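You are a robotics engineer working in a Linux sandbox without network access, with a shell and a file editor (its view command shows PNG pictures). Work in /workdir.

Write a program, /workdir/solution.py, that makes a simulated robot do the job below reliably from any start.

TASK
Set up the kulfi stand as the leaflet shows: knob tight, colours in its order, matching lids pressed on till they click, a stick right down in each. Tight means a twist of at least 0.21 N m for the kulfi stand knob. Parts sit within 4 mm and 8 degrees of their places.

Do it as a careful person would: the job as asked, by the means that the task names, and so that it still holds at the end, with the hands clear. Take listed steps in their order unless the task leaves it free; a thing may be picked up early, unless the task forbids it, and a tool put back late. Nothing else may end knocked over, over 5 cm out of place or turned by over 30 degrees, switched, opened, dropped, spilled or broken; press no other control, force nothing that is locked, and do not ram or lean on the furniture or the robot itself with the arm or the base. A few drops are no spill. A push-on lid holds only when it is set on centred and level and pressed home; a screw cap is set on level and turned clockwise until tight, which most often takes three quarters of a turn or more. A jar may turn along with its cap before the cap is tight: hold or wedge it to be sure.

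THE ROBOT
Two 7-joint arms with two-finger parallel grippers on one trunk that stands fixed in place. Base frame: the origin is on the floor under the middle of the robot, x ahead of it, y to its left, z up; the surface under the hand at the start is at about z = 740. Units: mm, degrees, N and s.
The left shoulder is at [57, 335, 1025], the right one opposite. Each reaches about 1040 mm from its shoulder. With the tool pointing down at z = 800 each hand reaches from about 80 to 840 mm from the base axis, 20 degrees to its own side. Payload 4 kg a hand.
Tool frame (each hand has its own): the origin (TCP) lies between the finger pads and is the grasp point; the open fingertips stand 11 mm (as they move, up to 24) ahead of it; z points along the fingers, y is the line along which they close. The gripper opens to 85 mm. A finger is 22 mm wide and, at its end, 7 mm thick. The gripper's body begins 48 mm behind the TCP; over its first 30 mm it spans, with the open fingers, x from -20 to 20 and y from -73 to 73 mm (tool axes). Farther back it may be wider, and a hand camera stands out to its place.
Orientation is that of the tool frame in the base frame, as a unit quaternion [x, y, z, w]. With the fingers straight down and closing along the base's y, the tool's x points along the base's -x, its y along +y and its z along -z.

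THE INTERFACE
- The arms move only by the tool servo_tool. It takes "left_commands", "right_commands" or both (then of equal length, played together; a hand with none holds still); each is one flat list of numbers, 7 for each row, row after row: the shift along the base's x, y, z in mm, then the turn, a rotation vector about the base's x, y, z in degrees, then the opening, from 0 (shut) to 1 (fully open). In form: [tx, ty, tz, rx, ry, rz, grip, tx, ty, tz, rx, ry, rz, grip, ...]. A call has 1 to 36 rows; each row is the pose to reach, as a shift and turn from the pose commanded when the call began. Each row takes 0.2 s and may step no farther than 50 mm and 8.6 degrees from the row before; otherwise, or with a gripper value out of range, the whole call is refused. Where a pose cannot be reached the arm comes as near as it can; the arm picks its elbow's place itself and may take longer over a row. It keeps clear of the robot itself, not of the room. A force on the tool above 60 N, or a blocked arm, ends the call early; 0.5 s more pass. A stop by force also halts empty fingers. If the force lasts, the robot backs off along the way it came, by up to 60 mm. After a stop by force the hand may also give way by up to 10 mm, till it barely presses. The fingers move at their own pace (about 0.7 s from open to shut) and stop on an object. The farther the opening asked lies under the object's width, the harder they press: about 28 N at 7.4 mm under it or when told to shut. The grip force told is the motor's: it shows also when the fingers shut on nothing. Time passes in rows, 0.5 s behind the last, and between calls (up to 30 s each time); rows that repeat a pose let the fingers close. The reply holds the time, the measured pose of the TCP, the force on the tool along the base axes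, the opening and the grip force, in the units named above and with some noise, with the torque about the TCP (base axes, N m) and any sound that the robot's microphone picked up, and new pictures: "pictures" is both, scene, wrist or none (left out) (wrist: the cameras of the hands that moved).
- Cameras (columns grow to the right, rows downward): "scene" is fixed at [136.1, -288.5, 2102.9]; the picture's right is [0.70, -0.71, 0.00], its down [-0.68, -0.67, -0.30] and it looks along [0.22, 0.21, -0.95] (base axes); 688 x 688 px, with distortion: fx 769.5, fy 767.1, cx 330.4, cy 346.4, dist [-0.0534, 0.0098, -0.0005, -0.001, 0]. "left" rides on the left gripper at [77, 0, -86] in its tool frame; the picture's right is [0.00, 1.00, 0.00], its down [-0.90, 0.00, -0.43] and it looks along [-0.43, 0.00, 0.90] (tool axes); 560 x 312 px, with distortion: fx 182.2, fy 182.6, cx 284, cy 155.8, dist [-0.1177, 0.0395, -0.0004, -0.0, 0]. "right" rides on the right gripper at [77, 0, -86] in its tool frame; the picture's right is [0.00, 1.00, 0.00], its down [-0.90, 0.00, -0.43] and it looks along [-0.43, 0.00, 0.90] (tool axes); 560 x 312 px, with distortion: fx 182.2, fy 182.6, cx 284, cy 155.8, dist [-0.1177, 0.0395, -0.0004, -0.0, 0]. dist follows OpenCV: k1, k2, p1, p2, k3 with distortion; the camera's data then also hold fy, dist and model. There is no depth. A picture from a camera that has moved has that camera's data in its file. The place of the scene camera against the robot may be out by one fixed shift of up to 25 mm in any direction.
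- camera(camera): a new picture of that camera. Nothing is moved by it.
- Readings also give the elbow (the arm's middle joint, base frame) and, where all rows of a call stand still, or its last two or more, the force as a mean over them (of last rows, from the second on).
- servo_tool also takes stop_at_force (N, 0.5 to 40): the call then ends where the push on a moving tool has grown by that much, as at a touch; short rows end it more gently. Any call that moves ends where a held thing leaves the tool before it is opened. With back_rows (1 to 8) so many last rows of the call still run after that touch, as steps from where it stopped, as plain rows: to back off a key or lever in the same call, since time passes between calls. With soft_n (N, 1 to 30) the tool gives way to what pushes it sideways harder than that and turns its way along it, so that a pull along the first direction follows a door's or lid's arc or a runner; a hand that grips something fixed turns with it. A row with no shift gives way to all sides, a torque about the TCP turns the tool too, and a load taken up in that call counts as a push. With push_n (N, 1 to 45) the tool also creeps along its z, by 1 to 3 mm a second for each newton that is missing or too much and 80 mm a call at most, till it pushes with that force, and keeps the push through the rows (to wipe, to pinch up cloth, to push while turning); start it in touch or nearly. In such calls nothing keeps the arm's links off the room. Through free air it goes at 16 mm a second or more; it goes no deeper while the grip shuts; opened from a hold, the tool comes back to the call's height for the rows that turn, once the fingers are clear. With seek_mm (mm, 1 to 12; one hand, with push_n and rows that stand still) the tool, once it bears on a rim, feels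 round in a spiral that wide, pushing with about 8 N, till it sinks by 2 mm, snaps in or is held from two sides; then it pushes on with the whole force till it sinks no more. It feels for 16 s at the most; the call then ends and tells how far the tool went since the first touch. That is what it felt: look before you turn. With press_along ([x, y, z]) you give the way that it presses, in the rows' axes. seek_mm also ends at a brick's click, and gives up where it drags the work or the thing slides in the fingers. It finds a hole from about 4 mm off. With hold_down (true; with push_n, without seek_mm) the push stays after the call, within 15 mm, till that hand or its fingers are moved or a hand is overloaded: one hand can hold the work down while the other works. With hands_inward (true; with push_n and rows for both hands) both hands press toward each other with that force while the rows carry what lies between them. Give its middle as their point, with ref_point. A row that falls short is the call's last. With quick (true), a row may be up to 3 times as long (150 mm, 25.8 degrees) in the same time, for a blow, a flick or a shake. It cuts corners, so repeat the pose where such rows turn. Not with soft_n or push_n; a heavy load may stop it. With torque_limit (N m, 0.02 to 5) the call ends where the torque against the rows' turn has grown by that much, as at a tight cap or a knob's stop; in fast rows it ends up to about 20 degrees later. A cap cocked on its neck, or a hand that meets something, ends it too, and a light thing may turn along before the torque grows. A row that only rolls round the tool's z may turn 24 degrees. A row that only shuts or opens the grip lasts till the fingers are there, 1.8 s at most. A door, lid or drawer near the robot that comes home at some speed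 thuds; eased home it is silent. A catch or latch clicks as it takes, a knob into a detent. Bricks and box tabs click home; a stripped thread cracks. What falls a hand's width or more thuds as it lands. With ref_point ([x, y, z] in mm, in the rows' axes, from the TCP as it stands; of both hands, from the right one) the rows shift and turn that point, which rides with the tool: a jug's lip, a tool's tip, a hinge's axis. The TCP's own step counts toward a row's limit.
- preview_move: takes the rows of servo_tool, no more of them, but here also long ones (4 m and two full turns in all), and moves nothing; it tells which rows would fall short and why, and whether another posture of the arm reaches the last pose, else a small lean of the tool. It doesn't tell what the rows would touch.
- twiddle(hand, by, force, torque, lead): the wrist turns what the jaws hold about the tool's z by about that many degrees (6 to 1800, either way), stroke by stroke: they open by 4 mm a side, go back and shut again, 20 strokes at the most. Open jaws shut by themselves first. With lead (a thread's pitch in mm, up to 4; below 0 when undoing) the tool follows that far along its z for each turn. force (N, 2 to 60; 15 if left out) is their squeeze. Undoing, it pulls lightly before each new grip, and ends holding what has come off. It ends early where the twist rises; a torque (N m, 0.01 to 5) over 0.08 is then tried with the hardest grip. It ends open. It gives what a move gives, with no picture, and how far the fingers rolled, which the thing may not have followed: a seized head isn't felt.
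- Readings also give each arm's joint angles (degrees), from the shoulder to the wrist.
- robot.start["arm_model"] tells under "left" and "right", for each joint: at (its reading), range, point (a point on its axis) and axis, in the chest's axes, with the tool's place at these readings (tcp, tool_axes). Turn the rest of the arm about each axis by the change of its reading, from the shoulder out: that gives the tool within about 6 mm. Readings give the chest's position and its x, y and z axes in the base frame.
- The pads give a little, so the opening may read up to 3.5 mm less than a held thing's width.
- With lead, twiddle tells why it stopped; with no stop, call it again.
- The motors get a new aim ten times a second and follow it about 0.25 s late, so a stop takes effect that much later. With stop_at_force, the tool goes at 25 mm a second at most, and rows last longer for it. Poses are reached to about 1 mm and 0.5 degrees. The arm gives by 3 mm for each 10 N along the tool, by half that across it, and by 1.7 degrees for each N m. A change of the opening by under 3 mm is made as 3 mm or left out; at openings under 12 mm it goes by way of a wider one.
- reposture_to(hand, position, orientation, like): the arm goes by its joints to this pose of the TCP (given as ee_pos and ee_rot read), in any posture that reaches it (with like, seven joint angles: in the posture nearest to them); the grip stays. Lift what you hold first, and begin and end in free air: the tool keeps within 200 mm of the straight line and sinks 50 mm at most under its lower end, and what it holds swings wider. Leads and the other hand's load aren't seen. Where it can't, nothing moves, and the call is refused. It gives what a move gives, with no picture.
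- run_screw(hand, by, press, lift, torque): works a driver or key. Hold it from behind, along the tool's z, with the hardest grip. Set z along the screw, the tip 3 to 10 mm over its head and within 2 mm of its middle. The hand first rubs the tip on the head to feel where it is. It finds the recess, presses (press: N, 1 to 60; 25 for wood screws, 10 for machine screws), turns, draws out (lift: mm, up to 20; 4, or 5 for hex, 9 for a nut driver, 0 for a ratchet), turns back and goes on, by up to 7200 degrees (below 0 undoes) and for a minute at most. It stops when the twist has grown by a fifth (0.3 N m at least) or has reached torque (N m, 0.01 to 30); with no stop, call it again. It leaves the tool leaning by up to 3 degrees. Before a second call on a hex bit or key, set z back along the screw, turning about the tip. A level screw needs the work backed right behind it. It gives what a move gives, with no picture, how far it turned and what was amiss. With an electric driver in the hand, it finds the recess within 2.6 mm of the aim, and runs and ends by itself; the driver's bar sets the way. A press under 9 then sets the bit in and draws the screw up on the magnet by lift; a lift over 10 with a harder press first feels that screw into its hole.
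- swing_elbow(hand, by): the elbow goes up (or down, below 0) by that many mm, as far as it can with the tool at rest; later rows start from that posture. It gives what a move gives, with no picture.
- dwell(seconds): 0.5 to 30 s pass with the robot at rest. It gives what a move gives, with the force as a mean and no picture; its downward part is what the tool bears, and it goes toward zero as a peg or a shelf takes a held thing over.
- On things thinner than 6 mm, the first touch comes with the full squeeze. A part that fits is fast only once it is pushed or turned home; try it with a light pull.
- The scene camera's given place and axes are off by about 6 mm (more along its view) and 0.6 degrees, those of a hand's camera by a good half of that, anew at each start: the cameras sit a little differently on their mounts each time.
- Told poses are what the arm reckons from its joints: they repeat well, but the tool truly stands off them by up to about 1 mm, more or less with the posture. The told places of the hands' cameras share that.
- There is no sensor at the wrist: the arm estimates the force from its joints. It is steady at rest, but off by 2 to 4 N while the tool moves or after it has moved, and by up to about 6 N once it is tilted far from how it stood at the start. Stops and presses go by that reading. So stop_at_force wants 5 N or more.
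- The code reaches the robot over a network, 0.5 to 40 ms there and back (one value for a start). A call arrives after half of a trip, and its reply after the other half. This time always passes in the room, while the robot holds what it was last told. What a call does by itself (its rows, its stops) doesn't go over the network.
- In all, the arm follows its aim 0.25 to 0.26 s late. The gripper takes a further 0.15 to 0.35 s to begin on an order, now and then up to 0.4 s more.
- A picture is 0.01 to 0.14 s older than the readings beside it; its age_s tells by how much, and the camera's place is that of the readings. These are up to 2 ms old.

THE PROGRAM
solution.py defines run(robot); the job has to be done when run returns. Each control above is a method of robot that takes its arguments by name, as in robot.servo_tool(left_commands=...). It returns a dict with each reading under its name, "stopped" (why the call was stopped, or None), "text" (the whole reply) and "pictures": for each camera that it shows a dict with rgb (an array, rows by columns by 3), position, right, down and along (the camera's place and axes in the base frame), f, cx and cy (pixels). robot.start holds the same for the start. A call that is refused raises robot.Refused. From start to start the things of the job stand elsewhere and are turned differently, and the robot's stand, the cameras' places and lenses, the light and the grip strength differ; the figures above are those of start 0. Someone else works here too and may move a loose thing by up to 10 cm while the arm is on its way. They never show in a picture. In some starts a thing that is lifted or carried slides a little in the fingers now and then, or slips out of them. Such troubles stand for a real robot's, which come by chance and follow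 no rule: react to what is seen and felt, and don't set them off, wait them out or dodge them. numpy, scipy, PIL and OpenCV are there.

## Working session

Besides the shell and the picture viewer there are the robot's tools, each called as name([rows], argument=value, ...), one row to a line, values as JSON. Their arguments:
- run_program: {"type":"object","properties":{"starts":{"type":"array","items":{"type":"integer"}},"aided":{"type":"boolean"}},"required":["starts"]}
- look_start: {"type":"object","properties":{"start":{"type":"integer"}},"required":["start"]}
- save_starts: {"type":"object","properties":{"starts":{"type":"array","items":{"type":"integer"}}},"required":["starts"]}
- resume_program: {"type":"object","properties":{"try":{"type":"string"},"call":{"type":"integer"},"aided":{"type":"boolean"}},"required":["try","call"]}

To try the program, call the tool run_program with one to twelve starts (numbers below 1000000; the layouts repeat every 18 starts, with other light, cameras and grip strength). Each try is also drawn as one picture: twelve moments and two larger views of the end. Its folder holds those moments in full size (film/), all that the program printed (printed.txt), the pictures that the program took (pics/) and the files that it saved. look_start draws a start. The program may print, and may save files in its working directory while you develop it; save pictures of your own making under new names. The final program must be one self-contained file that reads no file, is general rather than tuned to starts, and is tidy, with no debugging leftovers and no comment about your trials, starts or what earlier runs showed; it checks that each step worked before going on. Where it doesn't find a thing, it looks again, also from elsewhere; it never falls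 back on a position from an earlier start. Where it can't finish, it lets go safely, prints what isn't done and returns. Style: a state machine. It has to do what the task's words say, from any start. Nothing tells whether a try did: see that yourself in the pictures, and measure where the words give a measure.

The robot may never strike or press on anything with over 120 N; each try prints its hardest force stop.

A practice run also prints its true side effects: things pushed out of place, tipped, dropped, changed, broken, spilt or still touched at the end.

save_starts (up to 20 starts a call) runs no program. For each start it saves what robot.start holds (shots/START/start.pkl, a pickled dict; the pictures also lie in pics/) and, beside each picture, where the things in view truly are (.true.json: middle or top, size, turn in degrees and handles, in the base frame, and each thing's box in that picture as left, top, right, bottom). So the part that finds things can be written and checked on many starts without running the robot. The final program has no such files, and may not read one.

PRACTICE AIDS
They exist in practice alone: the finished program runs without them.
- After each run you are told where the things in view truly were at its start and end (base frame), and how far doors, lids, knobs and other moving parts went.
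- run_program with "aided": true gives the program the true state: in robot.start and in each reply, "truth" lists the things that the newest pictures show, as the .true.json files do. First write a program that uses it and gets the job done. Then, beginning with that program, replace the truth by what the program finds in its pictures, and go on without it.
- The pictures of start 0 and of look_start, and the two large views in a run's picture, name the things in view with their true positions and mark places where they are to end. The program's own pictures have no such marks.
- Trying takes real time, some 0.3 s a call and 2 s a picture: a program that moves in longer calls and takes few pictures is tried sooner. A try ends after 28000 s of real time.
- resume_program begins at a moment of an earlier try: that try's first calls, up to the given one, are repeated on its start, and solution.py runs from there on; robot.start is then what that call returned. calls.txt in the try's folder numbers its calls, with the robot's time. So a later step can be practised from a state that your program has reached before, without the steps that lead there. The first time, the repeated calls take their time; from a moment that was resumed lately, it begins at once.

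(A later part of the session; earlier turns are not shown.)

run_program(starts=[18,19,20,21,22,23,24,25,26,27], aided=true)

```text
start 18: the program ran to its end; ended at 624 s after 409 calls; force stops 0; side effects: none; picture: runs/015_start18/film.png
truly, at the start (base frame, mm): kulfi stand middle [540.0, -43.0, 780.0], turned -93.0 degrees; holed kulfi plate middle [541.0, 195.0, 748.0], turned -96.0 degrees; filled kulfi mould middle [353.0, 32.0, 782.0], turned 2.0 degrees; kulfi stick middle [679.0, -265.0, 813.0], turned -118.0 degrees; filled kulfi mould middle [452.0, 352.0, 782.0], turned 150.0 degrees; kulfi stick middle [662.0, -302.0, 813.0], turned -118.0 degrees; filled kulfi mould middle [279.0, 263.0, 782.0], turned 107.0 degrees; kulfi stick middle [642.0, -336.0, 813.0], turned -118.0 degrees; filled kulfi mould middle [352.0, 270.0, 782.0], turned 136.0 degrees; kulfi stick middle [624.0, -373.0, 813.0], turned -118.0 degrees; filled kulfi mould middle [320.0, 168.0, 782.0], turned 44.0 degrees; kulfi stick middle [605.0, -408.0, 813.0], turned -118.0 degrees; filled kulfi mould middle [395.0, 139.0, 782.0], turned 69.0 degrees; kulfi stick middle [585.0, -442.0, 813.0], turned -118.0 degrees; kulfi stand knob middle [391.0, -119.0, 753.0], turned -119.0 degrees; kulfi mould lid middle [343.0, -427.0, 749.0], turned -40.0 degrees
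truly, at the end (base frame, mm): kulfi stand middle [543.0, -45.0, 780.0], turned -98.0 degrees; holed kulfi plate middle [542.0, -45.0, 800.0], turned -97.0 degrees; filled kulfi mould middle [534.0, -106.0, 790.0], turned 4.0 degrees; kulfi stick middle [599.0, -21.0, 829.0], turned -115.0 degrees; filled kulfi mould middle [591.0, -82.0, 790.0], turned 147.0 degrees; kulfi stick middle [549.0, 16.0, 829.0], turned -117.0 degrees; filled kulfi mould middle [485.0, -68.0, 790.0], turned 114.0 degrees; kulfi stick middle [590.0, -82.0, 829.0], turned -117.0 degrees; filled kulfi mould middle [549.0, 17.0, 790.0], turned 130.0 degrees; kulfi stick middle [492.0, -7.0, 829.0], turned -117.0 degrees; filled kulfi mould middle [492.0, -7.0, 790.0], turned 43.0 degrees; kulfi stick middle [534.0, -107.0, 829.0], turned -120.0 degrees; filled kulfi mould middle [600.0, -20.0, 790.0], turned 69.0 degrees; kulfi stick middle [485.0, -69.0, 829.0], turned -117.0 degrees; kulfi stand knob middle [543.0, -45.0, 821.0], turned -152.0 degrees; kulfi mould lid middle [534.0, -106.0, 833.0], turned -39.0 degrees
624 the kulfi stand is set up

start 19: the program ran to its end; ended at 436 s after 255 calls; force stops 0; side effects: none; picture: runs/015_start19/film.png
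truly, at the start (base frame, mm): kulfi stand middle [576.0, 39.0, 780.0], turned -95.0 degrees; holed kulfi plate middle [674.0, 364.0, 748.0], turned 9.0 degrees; filled kulfi mould middle [487.0, 317.0, 782.0], turned -163.0 degrees; kulfi stick middle [720.0, -71.0, 813.0], turned -76.0 degrees; filled kulfi mould middle [779.0, 57.0, 782.0], turned -166.0 degrees; kulfi stick middle [732.0, -110.0, 813.0], turned -76.0 degrees; filled kulfi mould middle [420.0, 312.0, 782.0], turned -169.0 degrees; kulfi stick middle [740.0, -149.0, 813.0], turned -76.0 degrees; filled kulfi mould middle [440.0, 404.0, 782.0], turned -18.0 degrees; kulfi stick middle [752.0, -188.0, 813.0], turned -76.0 degrees; filled kulfi mould middle [521.0, 201.0, 782.0], turned -128.0 degrees; kulfi stick middle [761.0, -227.0, 813.0], turned -76.0 degrees; filled kulfi mould middle [434.0, 163.0, 782.0], turned -3.0 degrees; kulfi stick middle [769.0, -265.0, 813.0], turned -76.0 degrees; kulfi stand knob middle [408.0, -47.0, 753.0], turned -126.0 degrees; kulfi mould lid middle [448.0, -268.0, 749.0], turned -164.0 degrees
truly, at the end (base frame, mm): kulfi stand middle [578.0, 39.0, 780.0], turned -101.0 degrees; holed kulfi plate middle [578.0, 39.0, 800.0], turned 19.0 degrees; filled kulfi mould middle [566.0, -22.0, 790.0], turned -167.0 degrees; kulfi stick middle [720.0, -71.0, 813.0], turned -76.0 degrees; filled kulfi mould middle [531.0, 79.0, 791.0], turned 135.0 degrees; kulfi stick middle [732.0, -110.0, 813.0], turned -76.0 degrees; filled kulfi mould middle [520.0, 18.0, 790.0], turned -169.0 degrees; kulfi stick middle [740.0, -149.0, 813.0], turned -76.0 degrees; filled kulfi mould middle [482.0, 155.0, 758.0], turned 14.0 degrees; kulfi stick middle [752.0, -188.0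, 813.0], turned -76.0 degrees; filled kulfi mould middle [625.0, -2.0, 791.0], turned -138.0 degrees; kulfi stick middle [761.0, -227.0, 813.0], turned -76.0 degrees; filled kulfi mould middle [637.0, 59.0, 791.0], turned -4.0 degrees; kulfi stick middle [769.0, -265.0, 813.0], turned -76.0 degrees; kulfi stand knob middle [578.0, 39.0, 821.0], turned -145.0 degrees; kulfi mould lid middle [448.0, -268.0, 749.0], turned -164.0 degrees
257 moulds: the mould slipped out of the fingers
342 moulds: the mould is not where it was
365 moulds: the mould is not where it was
388 moulds: the mould is not where it was
410 moulds: the mould is not where it was
433 moulds: the mould is not where it was
436 not done: mould 6, lid 1, lid 2, lid 3, lid 4, lid 5, lid 6, stick 1, stick 2, stick 3, stick 4, stick 5, stick 6

start 20: the program ran to its end; ended at 801 s after 514 calls; force stops 0; side effects: none; picture: runs/015_start20/film.png
truly, at the start (base frame, mm): kulfi stand middle [603.0, -18.0, 780.0], turned -90.0 degrees; holed kulfi plate middle [718.0, 204.0, 748.0], turned 176.0 degrees; filled kulfi mould middle [414.0, 174.0, 782.0], turned -176.0 degrees; kulfi stick middle [681.0, -160.0, 813.0], turned -72.0 degrees; filled kulfi mould middle [533.0, 205.0, 782.0], turned -89.0 degrees; kulfi stick middle [696.0, -198.0, 813.0], turned -72.0 degrees; filled kulfi mould middle [491.0, 385.0, 782.0], turned -24.0 degrees; kulfi stick middle [706.0, -236.0, 813.0], turned -72.0 degrees; filled kulfi mould middle [464.0, 72.0, 782.0], turned 143.0 degrees; kulfi stick middle [720.0, -274.0, 813.0], turned -72.0 degrees; filled kulfi mould middle [418.0, -80.0, 782.0], turned 93.0 degrees; kulfi stick middle [733.0, -312.0, 813.0], turned -72.0 degrees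; filled kulfi mould middle [387.0, -215.0, 782.0], turned -147.0 degrees; kulfi stick middle [743.0, -350.0, 813.0], turned -72.0 degrees; kulfi stand knob middle [475.0, -99.0, 753.0], turned -80.0 degrees; kulfi mould lid middle [450.0, -313.0, 749.0], turned -73.0 degrees
truly, at the end (base frame, mm): kulfi stand middle [606.0, -20.0, 780.0], turned -96.0 degrees; holed kulfi plate middle [606.0, -20.0, 800.0], turned 144.0 degrees; filled kulfi mould middle [613.0, 42.0, 790.0], turned -177.0 degrees; kulfi stick middle [664.0, 6.0, 829.0], turned -73.0 degrees; kulfi stick middle [613.0, 42.0, 829.0], turned -74.0 degrees; filled kulfi mould middle [549.0, -45.0, 790.0], turned -22.0 degrees; kulfi stick middle [655.0, -56.0, 829.0], turned -72.0 degrees; filled kulfi mould middle [599.0, -82.0, 790.0], turned 142.0 degrees; kulfi stick middle [555.0, 16.0, 829.0], turned -72.0 degrees; filled kulfi mould middle [656.0, -56.0, 790.0], turned 83.0 degrees; kulfi stick middle [600.0, -82.0, 829.0], turned -66.0 degrees; filled kulfi mould middle [663.0, 6.0, 790.0], turned -148.0 degrees; kulfi stick middle [741.0, -348.0, 813.0], turned -56.0 degrees; kulfi stand knob middle [606.0, -20.0, 821.0], turned -116.0 degrees; kulfi mould lid middle [613.0, 42.0, 833.0], turned -3.0 degrees; kulfi mould lid middle [556.0, 16.0, 834.0], turned -87.0 degrees
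76 plate: the plate did not go down on the post
443 lids: the lid slipped out of the fingers
727 sticks: the stick slipped out of the fingers
743 sticks: the part is not in sight
761 sticks: the part is not in sight
779 sticks: the part is not in sight
797 sticks: the part is not in sight
801 not done: stick 4

start 21: the program ran to its end; ended at 779 s after 500 calls; force stops 0; side effects: none; picture: runs/015_start21/film.png
truly, at the start (base frame, mm): kulfi stand middle [512.0, -76.0, 780.0], turned -92.0 degrees; holed kulfi plate middle [566.0, 153.0, 748.0], turned -75.0 degrees; filled kulfi mould middle [355.0, 79.0, 782.0], turned -106.0 degrees; kulfi stick middle [616.0, -269.0, 813.0], turned -86.0 degrees; filled kulfi mould middle [314.0, -60.0, 782.0], turned 16.0 degrees; kulfi stick middle [621.0, -310.0, 813.0], turned -86.0 degrees; filled kulfi mould middle [473.0, 308.0, 782.0], turned 93.0 degrees; kulfi stick middle [623.0, -349.0, 813.0], turned -86.0 degrees; filled kulfi mould middle [407.0, 164.0, 782.0], turned 86.0 degrees; kulfi stick middle [627.0, -389.0, 813.0], turned -86.0 degrees; filled kulfi mould middle [360.0, 285.0, 782.0], turned 90.0 degrees; kulfi stick middle [630.0, -429.0, 813.0], turned -86.0 degrees; filled kulfi mould middle [339.0, 181.0, 782.0], turned 96.0 degrees; kulfi stick middle [632.0, -469.0, 813.0], turned -86.0 degrees; kulfi stand knob middle [380.0, -176.0, 753.0], turned 11.0 degrees; kulfi mould lid middle [412.0, -454.0, 749.0], turned -14.0 degrees
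truly, at the end (base frame, mm): kulfi stand middle [515.0, -78.0, 780.0], turned -97.0 degrees; holed kulfi plate middle [515.0, -78.0, 800.0], turned -98.0 degrees; filled kulfi mould middle [507.0, -140.0, 790.0], turned -111.0 degrees; kulfi stick middle [571.0, -54.0, 829.0], turned -86.0 degrees; filled kulfi mould middle [565.0, -116.0, 790.0], turned 15.0 degrees; kulfi stick middle [523.0, -16.0, 829.0], turned -87.0 degrees; filled kulfi mould middle [572.0, -54.0, 790.0], turned 94.0 degrees; kulfi stick middle [565.0, -117.0, 829.0], turned -87.0 degrees; filled kulfi mould middle [523.0, -16.0, 790.0], turned 88.0 degrees; kulfi stick middle [466.0, -40.0, 829.0], turned -87.0 degrees; kulfi stick middle [507.0, -140.0, 829.0], turned -89.0 degrees; filled kulfi mould middle [458.0, -102.0, 790.0], turned 96.0 degrees; kulfi stick middle [457.0, -102.0, 829.0], turned -87.0 degrees; kulfi stand knob middle [515.0, -78.0, 821.0], turned -22.0 degrees; kulfi mould lid middle [507.0, -140.0, 833.0], turned -18.0 degrees; kulfi mould lid middle [565.0, -116.0, 833.0], turned 91.0 degrees
425 lids: the place for the lid is not in sight
498 lids: the lid did not go over its mould
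547 lids: the lid did not go over its mould
779 the kulfi stand is set up

start 22: the program ran to its end; ended at 436 s after 230 calls; force stops 0; side effects: none; picture: runs/015_start22/film.png
truly, at the start (base frame, mm): kulfi stand middle [566.0, 57.0, 780.0], turned -84.0 degrees; holed kulfi plate middle [716.0, 323.0, 748.0], turned -38.0 degrees; filled kulfi mould middle [456.0, 209.0, 782.0], turned -80.0 degrees; kulfi stick middle [742.0, -157.0, 813.0], turned -122.0 degrees; filled kulfi mould middle [444.0, 273.0, 782.0], turned 86.0 degrees; kulfi stick middle [721.0, -193.0, 813.0], turned -122.0 degrees; filled kulfi mould middle [358.0, 373.0, 782.0], turned 147.0 degrees; kulfi stick middle [699.0, -225.0, 813.0], turned -122.0 degrees; filled kulfi mould middle [434.0, 418.0, 782.0], turned 85.0 degrees; kulfi stick middle [679.0, -260.0, 813.0], turned -122.0 degrees; filled kulfi mould middle [475.0, 346.0, 782.0], turned -22.0 degrees; kulfi stick middle [657.0, -294.0, 813.0], turned -122.0 degrees; filled kulfi mould middle [352.0, 41.0, 782.0], turned 93.0 degrees; kulfi stick middle [635.0, -327.0, 813.0], turned -122.0 degrees; kulfi stand knob middle [385.0, 101.0, 753.0], turned -20.0 degrees; kulfi mould lid middle [396.0, -304.0, 749.0], turned -110.0 degrees
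truly, at the end (base frame, mm): kulfi stand middle [567.0, 57.0, 780.0], turned -84.0 degrees; holed kulfi plate middle [567.0, 57.0, 800.0], turned -23.0 degrees; filled kulfi mould middle [456.0, 209.0, 782.0], turned -80.0 degrees; kulfi stick middle [742.0, -157.0, 813.0], turned -122.0 degrees; filled kulfi mould middle [624.0, 32.0, 790.0], turned 83.0 degrees; kulfi stick middle [721.0, -193.0, 813.0], turned -122.0 degrees; filled kulfi mould middle [358.0, 373.0, 782.0], turned 147.0 degrees; kulfi stick middle [699.0, -225.0, 813.0], turned -122.0 degrees; filled kulfi mould middle [434.0, 418.0, 782.0], turned 85.0 degrees; kulfi stick middle [679.0, -260.0, 813.0], turned -122.0 degrees; filled kulfi mould middle [465.0, 351.0, 782.0], turned -25.0 degrees; kulfi stick middle [657.0, -294.0, 813.0], turned -122.0 degrees; filled kulfi mould middle [616.0, 94.0, 790.0], turned 92.0 degrees; kulfi stick middle [635.0, -327.0, 813.0], turned -122.0 degrees; kulfi stand knob middle [567.0, 57.0, 821.0], turned -24.0 degrees; kulfi mould lid middle [396.0, -304.0, 749.0], turned -110.0 degrees
267 moulds: the mould is not in its hole
303 moulds: the mould did not go down in its hole
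350 moulds: the mould did not go down in its hole
398 moulds: the mould did not go down in its hole
432 moulds: the mould is not where it was
436 not done: mould 2, mould 3, mould 4, mould 5, mould 6, lid 1, lid 2, lid 3, lid 4, lid 5, lid 6, stick 1, stick 2, stick 3, stick 4, stick 5, stick 6

start 23: the program ran to its end; ended at 470 s after 255 calls; force stops 0; side effects: none; picture: runs/015_start23/film.png
truly, at the start (base frame, mm): kulfi stand middle [446.0, 80.0, 780.0], turned -91.0 degrees; holed kulfi plate middle [568.0, 344.0, 748.0], turned 172.0 degrees; filled kulfi mould middle [321.0, 328.0, 782.0], turned 3.0 degrees; kulfi stick middle [599.0, -1.0, 813.0], turned -81.0 degrees; filled kulfi mould middle [397.0, 469.0, 782.0], turned 118.0 degrees; kulfi stick middle [607.0, -40.0, 813.0], turned -81.0 degrees; filled kulfi mould middle [389.0, 353.0, 782.0], turned 88.0 degrees; kulfi stick middle [611.0, -80.0, 813.0], turned -81.0 degrees; filled kulfi mould middle [246.0, 327.0, 782.0], turned -90.0 degrees; kulfi stick middle [619.0, -120.0, 813.0], turned -81.0 degrees; filled kulfi mould middle [380.0, 241.0, 782.0], turned -56.0 degrees; kulfi stick middle [625.0, -159.0, 813.0], turned -81.0 degrees; filled kulfi mould middle [273.0, 188.0, 782.0], turned -136.0 degrees; kulfi stick middle [630.0, -198.0, 813.0], turned -81.0 degrees; kulfi stand knob middle [264.0, 117.0, 753.0], turned 157.0 degrees; kulfi mould lid middle [301.0, -274.0, 749.0], turned 122.0 degrees
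truly, at the end (base frame, mm): kulfi stand middle [448.0, 81.0, 780.0], turned -91.0 degrees; holed kulfi plate middle [448.0, 81.0, 800.0], turned 149.0 degrees; filled kulfi mould middle [447.0, 20.0, 791.0], turned 3.0 degrees; kulfi stick middle [599.0, -1.0, 813.0], turned -81.0 degrees; filled kulfi mould middle [412.0, 489.0, 758.0], turned 145.0 degrees; kulfi stick middle [607.0, -40.0, 813.0], turned -81.0 degrees; filled kulfi mould middle [394.0, 52.0, 791.0], turned 88.0 degrees; kulfi stick middle [611.0, -80.0, 813.0], turned -81.0 degrees; filled kulfi mould middle [246.0, 327.0, 782.0], turned -90.0 degrees; kulfi stick middle [619.0, -120.0, 813.0], turned -81.0 degrees; filled kulfi mould middle [501.0, 49.0, 790.0], turned -79.0 degrees; kulfi stick middle [625.0, -159.0, 813.0], turned -81.0 degrees; filled kulfi mould middle [503.0, 111.0, 791.0], turned -137.0 degrees; kulfi stick middle [630.0, -198.0, 813.0], turned -81.0 degrees; kulfi stand knob middle [448.0, 81.0, 821.0], turned 132.0 degrees; kulfi mould lid middle [301.0, -274.0, 749.0], turned 122.0 degrees
248 moulds: the mould is not where it was
278 moulds: the mould slipped out of the fingers
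371 moulds: the mould slipped out of the fingers
389 moulds: the part is not in sight
416 moulds: the mould is not where it was
442 moulds: the mould is not where it was
468 moulds: the mould is not where it was
470 not done: mould 5, mould 6, lid 1, lid 2, lid 3, lid 4, lid 5, lid 6, stick 1, stick 2, stick 3, stick 4, stick 5, stick 6

start 24: the program ran to its end; ended at 363 s after 203 calls; force stops 0; side effects: none; picture: runs/015_start24/film.png
truly, at the start (base frame, mm): kulfi stand middle [563.0, -74.0, 780.0], turned -94.0 degrees; holed kulfi plate middle [613.0, 226.0, 748.0], turned -136.0 degrees; filled kulfi mould middle [355.0, -76.0, 782.0], turned -96.0 degrees; kulfi stick middle [675.0, -219.0, 813.0], turned -74.0 degrees; filled kulfi mould middle [398.0, 149.0, 782.0], turned 69.0 degrees; kulfi stick middle [688.0, -258.0, 813.0], turned -74.0 degrees; filled kulfi mould middle [378.0, 235.0, 782.0], turned -11.0 degrees; kulfi stick middle [697.0, -296.0, 813.0], turned -74.0 degrees; filled kulfi mould middle [444.0, 217.0, 782.0], turned -90.0 degrees; kulfi stick middle [710.0, -335.0, 813.0], turned -74.0 degrees; filled kulfi mould middle [415.0, 51.0, 782.0], turned -109.0 degrees; kulfi stick middle [720.0, -374.0, 813.0], turned -74.0 degrees; filled kulfi mould middle [569.0, 59.0, 782.0], turned -89.0 degrees; kulfi stick middle [729.0, -412.0, 813.0], turned -74.0 degrees; kulfi stand knob middle [421.0, -93.0, 753.0], turned -143.0 degrees; kulfi mould lid middle [398.0, -400.0, 749.0], turned 105.0 degrees
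truly, at the end (base frame, mm): kulfi stand middle [562.0, -79.0, 780.0], turned -94.0 degrees; holed kulfi plate middle [562.0, -79.0, 800.0], turned -154.0 degrees; filled kulfi mould middle [355.0, -76.0, 782.0], turned -96.0 degrees; kulfi stick middle [675.0, -219.0, 813.0], turned -74.0 degrees; filled kulfi mould middle [398.0, 149.0, 782.0], turned 69.0 degrees; kulfi stick middle [688.0, -258.0, 813.0], turned -74.0 degrees; filled kulfi mould middle [378.0, 235.0, 782.0], turned -11.0 degrees; kulfi stick middle [697.0, -296.0, 813.0], turned -74.0 degrees; filled kulfi mould middle [444.0, 217.0, 782.0], turned -90.0 degrees; kulfi stick middle [710.0, -335.0, 813.0], turned -74.0 degrees; filled kulfi mould middle [415.0, 51.0, 782.0], turned -109.0 degrees; kulfi stick middle [720.0, -374.0, 813.0], turned -74.0 degrees; filled kulfi mould middle [636.0, 114.0, 758.0], turned -70.0 degrees; kulfi stick middle [729.0, -412.0, 813.0], turned -74.0 degrees; kulfi stand knob middle [562.0, -79.0, 821.0], turned -168.0 degrees; kulfi mould lid middle [398.0, -400.0, 749.0], turned 105.0 degrees
93 knob: the knob did not go on the stud
270 moulds: the mould slipped out of the fingers
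292 moulds: the mould is not where it was
315 moulds: the mould is not where it was
337 moulds: the mould is not where it was
360 moulds: the mould is not where it was
363 not done: mould 1, mould 2, mould 3, mould 4, mould 5, mould 6, lid 1, lid 2, lid 3, lid 4, lid 5, lid 6, stick 1, stick 2, stick 3, stick 4, stick 5, stick 6

start 25: the program ran to its end; ended at 385 s after 212 calls; force stops 0; side effects: ku mould on the floor; picture: runs/015_start25/film.png
truly, at the start (base frame, mm): kulfi stand middle [625.0, 29.0, 780.0], turned -91.0 degrees; holed kulfi plate middle [698.0, 335.0, 748.0], turned 84.0 degrees; filled kulfi mould middle [408.0, 106.0, 782.0], turned 22.0 degrees; kulfi stick middle [697.0, -132.0, 813.0], turned -61.0 degrees; filled kulfi mould middle [563.0, 414.0, 782.0], turned -180.0 degrees; kulfi stick middle [718.0, -167.0, 813.0], turned -61.0 degrees; filled kulfi mould middle [431.0, 184.0, 782.0], turned -113.0 degrees; kulfi stick middle [736.0, -202.0, 813.0], turned -61.0 degrees; filled kulfi mould middle [431.0, 341.0, 782.0], turned 163.0 degrees; kulfi stick middle [757.0, -237.0, 813.0], turned -61.0 degrees; filled kulfi mould middle [439.0, 269.0, 782.0], turned 39.0 degrees; kulfi stick middle [776.0, -271.0, 813.0], turned -61.0 degrees; filled kulfi mould middle [573.0, 170.0, 782.0], turned -83.0 degrees; kulfi stick middle [794.0, -307.0, 813.0], turned -61.0 degrees; kulfi stand knob middle [420.0, -4.0, 753.0], turned 107.0 degrees; kulfi mould lid middle [485.0, -274.0, 749.0], turned -58.0 degrees
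truly, at the end (base frame, mm): kulfi stand middle [630.0, 29.0, 780.0], turned -99.0 degrees; holed kulfi plate middle [631.0, 29.0, 800.0], turned 81.0 degrees; filled kulfi mould middle [204.0, 183.0, 17.0], turned 69.0 degrees; kulfi stick middle [697.0, -132.0, 813.0], turned -61.0 degrees; filled kulfi mould middle [678.0, -11.0, 791.0], turned 161.0 degrees; kulfi stick middle [718.0, -167.0, 813.0], turned -61.0 degrees; filled kulfi mould middle [431.0, 184.0, 782.0], turned -113.0 degrees; kulfi stick middle [736.0, -202.0, 813.0], turned -61.0 degrees; filled kulfi mould middle [431.0, 341.0, 782.0], turned 163.0 degrees; kulfi stick middle [757.0, -237.0, 813.0], turned -61.0 degrees; filled kulfi mould middle [439.0, 269.0, 782.0], turned 39.0 degrees; kulfi stick middle [776.0, -271.0, 813.0], turned -61.0 degrees; filled kulfi mould middle [689.0, 50.0, 790.0], turned -83.0 degrees; kulfi stick middle [794.0, -307.0, 813.0], turned -61.0 degrees; kulfi stand knob middle [630.0, 29.0, 821.0], turned 75.0 degrees; kulfi mould lid middle [485.0, -274.0, 749.0], turned -58.0 degrees
287 moulds: the mould slipped out of the fingers
310 moulds: the mould is not where it was
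334 moulds: the mould is not where it was
357 moulds: the mould is not where it was
381 moulds: the mould is not where it was
385 not done: mould 3, mould 4, mould 5, mould 6, lid 1, lid 2, lid 3, lid 4, lid 5, lid 6, stick 1, stick 2, stick 3, stick 4, stick 5, stick 6

start 26: the program ran to its end; ended at 440 s after 236 calls; force stops 0; side effects: none; picture: runs/015_start26/film.png
truly, at the start (base frame, mm): kulfi stand middle [620.0, -20.0, 780.0], turned -90.0 degrees; holed kulfi plate middle [702.0, 201.0, 748.0], turned -100.0 degrees; filled kulfi mould middle [462.0, 66.0, 782.0], turned -111.0 degrees; kulfi stick middle [727.0, -224.0, 813.0], turned -100.0 degrees; filled kulfi mould middle [441.0, 377.0, 782.0], turned -133.0 degrees; kulfi stick middle [722.0, -264.0, 813.0], turned -100.0 degrees; filled kulfi mould middle [468.0, 263.0, 782.0], turned 5.0 degrees; kulfi stick middle [714.0, -303.0, 813.0], turned -100.0 degrees; filled kulfi mould middle [555.0, 400.0, 782.0], turned -20.0 degrees; kulfi stick middle [708.0, -343.0, 813.0], turned -100.0 degrees; filled kulfi mould middle [473.0, -18.0, 782.0], turned 103.0 degrees; kulfi stick middle [702.0, -383.0, 813.0], turned -100.0 degrees; filled kulfi mould middle [446.0, 187.0, 782.0], turned 82.0 degrees; kulfi stick middle [693.0, -421.0, 813.0], turned -100.0 degrees; kulfi stand knob middle [407.0, -31.0, 753.0], turned -86.0 degrees; kulfi mould lid middle [423.0, -366.0, 749.0], turned 15.0 degrees
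truly, at the end (base frame, mm): kulfi stand middle [623.0, -18.0, 780.0], turned -91.0 degrees; holed kulfi plate middle [623.0, -18.0, 800.0], turned -90.0 degrees; filled kulfi mould middle [623.0, -81.0, 791.0], turned -111.0 degrees; kulfi stick middle [727.0, -224.0, 813.0], turned -100.0 degrees; filled kulfi mould middle [569.0, 14.0, 790.0], turned -143.0 degrees; kulfi stick middle [722.0, -264.0, 813.0], turned -100.0 degrees; filled kulfi mould middle [568.0, -48.0, 790.0], turned 5.0 degrees; kulfi stick middle [714.0, -303.0, 813.0], turned -100.0 degrees; filled kulfi mould middle [555.0, 400.0, 782.0], turned -20.0 degrees; kulfi stick middle [708.0, -343.0, 813.0], turned -100.0 degrees; filled kulfi mould middle [677.0, -50.0, 790.0], turned 103.0 degrees; kulfi stick middle [702.0, -383.0, 813.0], turned -100.0 degrees; filled kulfi mould middle [677.0, 13.0, 790.0], turned 82.0 degrees; kulfi stick middle [693.0, -421.0, 813.0], turned -100.0 degrees; kulfi stand knob middle [623.0, -18.0, 821.0], turned -109.0 degrees; kulfi mould lid middle [423.0, -366.0, 749.0], turned 15.0 degrees
330 moulds: the mould is not in its hole
358 moulds: the mould is not where it was
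384 moulds: the mould is not where it was
411 moulds: the mould is not where it was
437 moulds: the mould is not where it was
440 not done: mould 5, mould 6, lid 1, lid 2, lid 3, lid 4, lid 5, lid 6, stick 1, stick 2, stick 3, stick 4, stick 5, stick 6

start 27: the program ran to its end; ended at 651 s after 421 calls; force stops 0; side effects: none; picture: runs/015_start27/film.png
truly, at the start (base frame, mm): kulfi stand middle [542.0, -34.0, 780.0], turned -82.0 degrees; holed kulfi plate middle [613.0, 256.0, 748.0], turned -86.0 degrees; filled kulfi mould middle [381.0, -57.0, 782.0], turned -129.0 degrees; kulfi stick middle [607.0, -203.0, 813.0], turned -79.0 degrees; filled kulfi mould middle [415.0, 114.0, 782.0], turned -22.0 degrees; kulfi stick middle [617.0, -243.0, 813.0], turned -79.0 degrees; filled kulfi mould middle [433.0, 187.0, 782.0], turned 27.0 degrees; kulfi stick middle [623.0, -282.0, 813.0], turned -79.0 degrees; filled kulfi mould middle [324.0, 99.0, 782.0], turned -40.0 degrees; kulfi stick middle [633.0, -321.0, 813.0], turned -79.0 degrees; filled kulfi mould middle [342.0, 219.0, 782.0], turned -24.0 degrees; kulfi stick middle [640.0, -360.0, 813.0], turned -79.0 degrees; filled kulfi mould middle [337.0, 312.0, 782.0], turned 170.0 degrees; kulfi stick middle [647.0, -399.0, 813.0], turned -79.0 degrees; kulfi stand knob middle [343.0, -144.0, 753.0], turned -52.0 degrees; kulfi mould lid middle [501.0, -453.0, 749.0], turned -127.0 degrees
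truly, at the end (base frame, mm): kulfi stand middle [545.0, -35.0, 780.0], turned -86.0 degrees; holed kulfi plate middle [545.0, -35.0, 800.0], turned -86.0 degrees; filled kulfi mould middle [549.0, -97.0, 790.0], turned -129.0 degrees; kulfi stick middle [596.0, 0.0, 829.0], turned -83.0 degrees; filled kulfi mould middle [601.0, -61.0, 790.0], turned -4.0 degrees; kulfi stick middle [600.0, -62.0, 829.0], turned -88.0 degrees; filled kulfi mould middle [596.0, 0.0, 790.0], turned 27.0 degrees; kulfi stick middle [540.0, 28.0, 829.0], turned -91.0 degrees; filled kulfi mould middle [540.0, 27.0, 790.0], turned -41.0 degrees; kulfi stick middle [548.0, -97.0, 829.0], turned -77.0 degrees; filled kulfi mould middle [489.0, -8.0, 790.0], turned -25.0 degrees; kulfi stick middle [488.0, -8.0, 829.0], turned -89.0 degrees; filled kulfi mould middle [493.0, -69.0, 790.0], turned 170.0 degrees; kulfi stick middle [493.0, -70.0, 829.0], turned -78.0 degrees; kulfi stand knob middle [545.0, -35.0, 821.0], turned -84.0 degrees; kulfi mould lid middle [549.0, -97.0, 833.0], turned -124.0 degrees
651 the kulfi stand is set up
```

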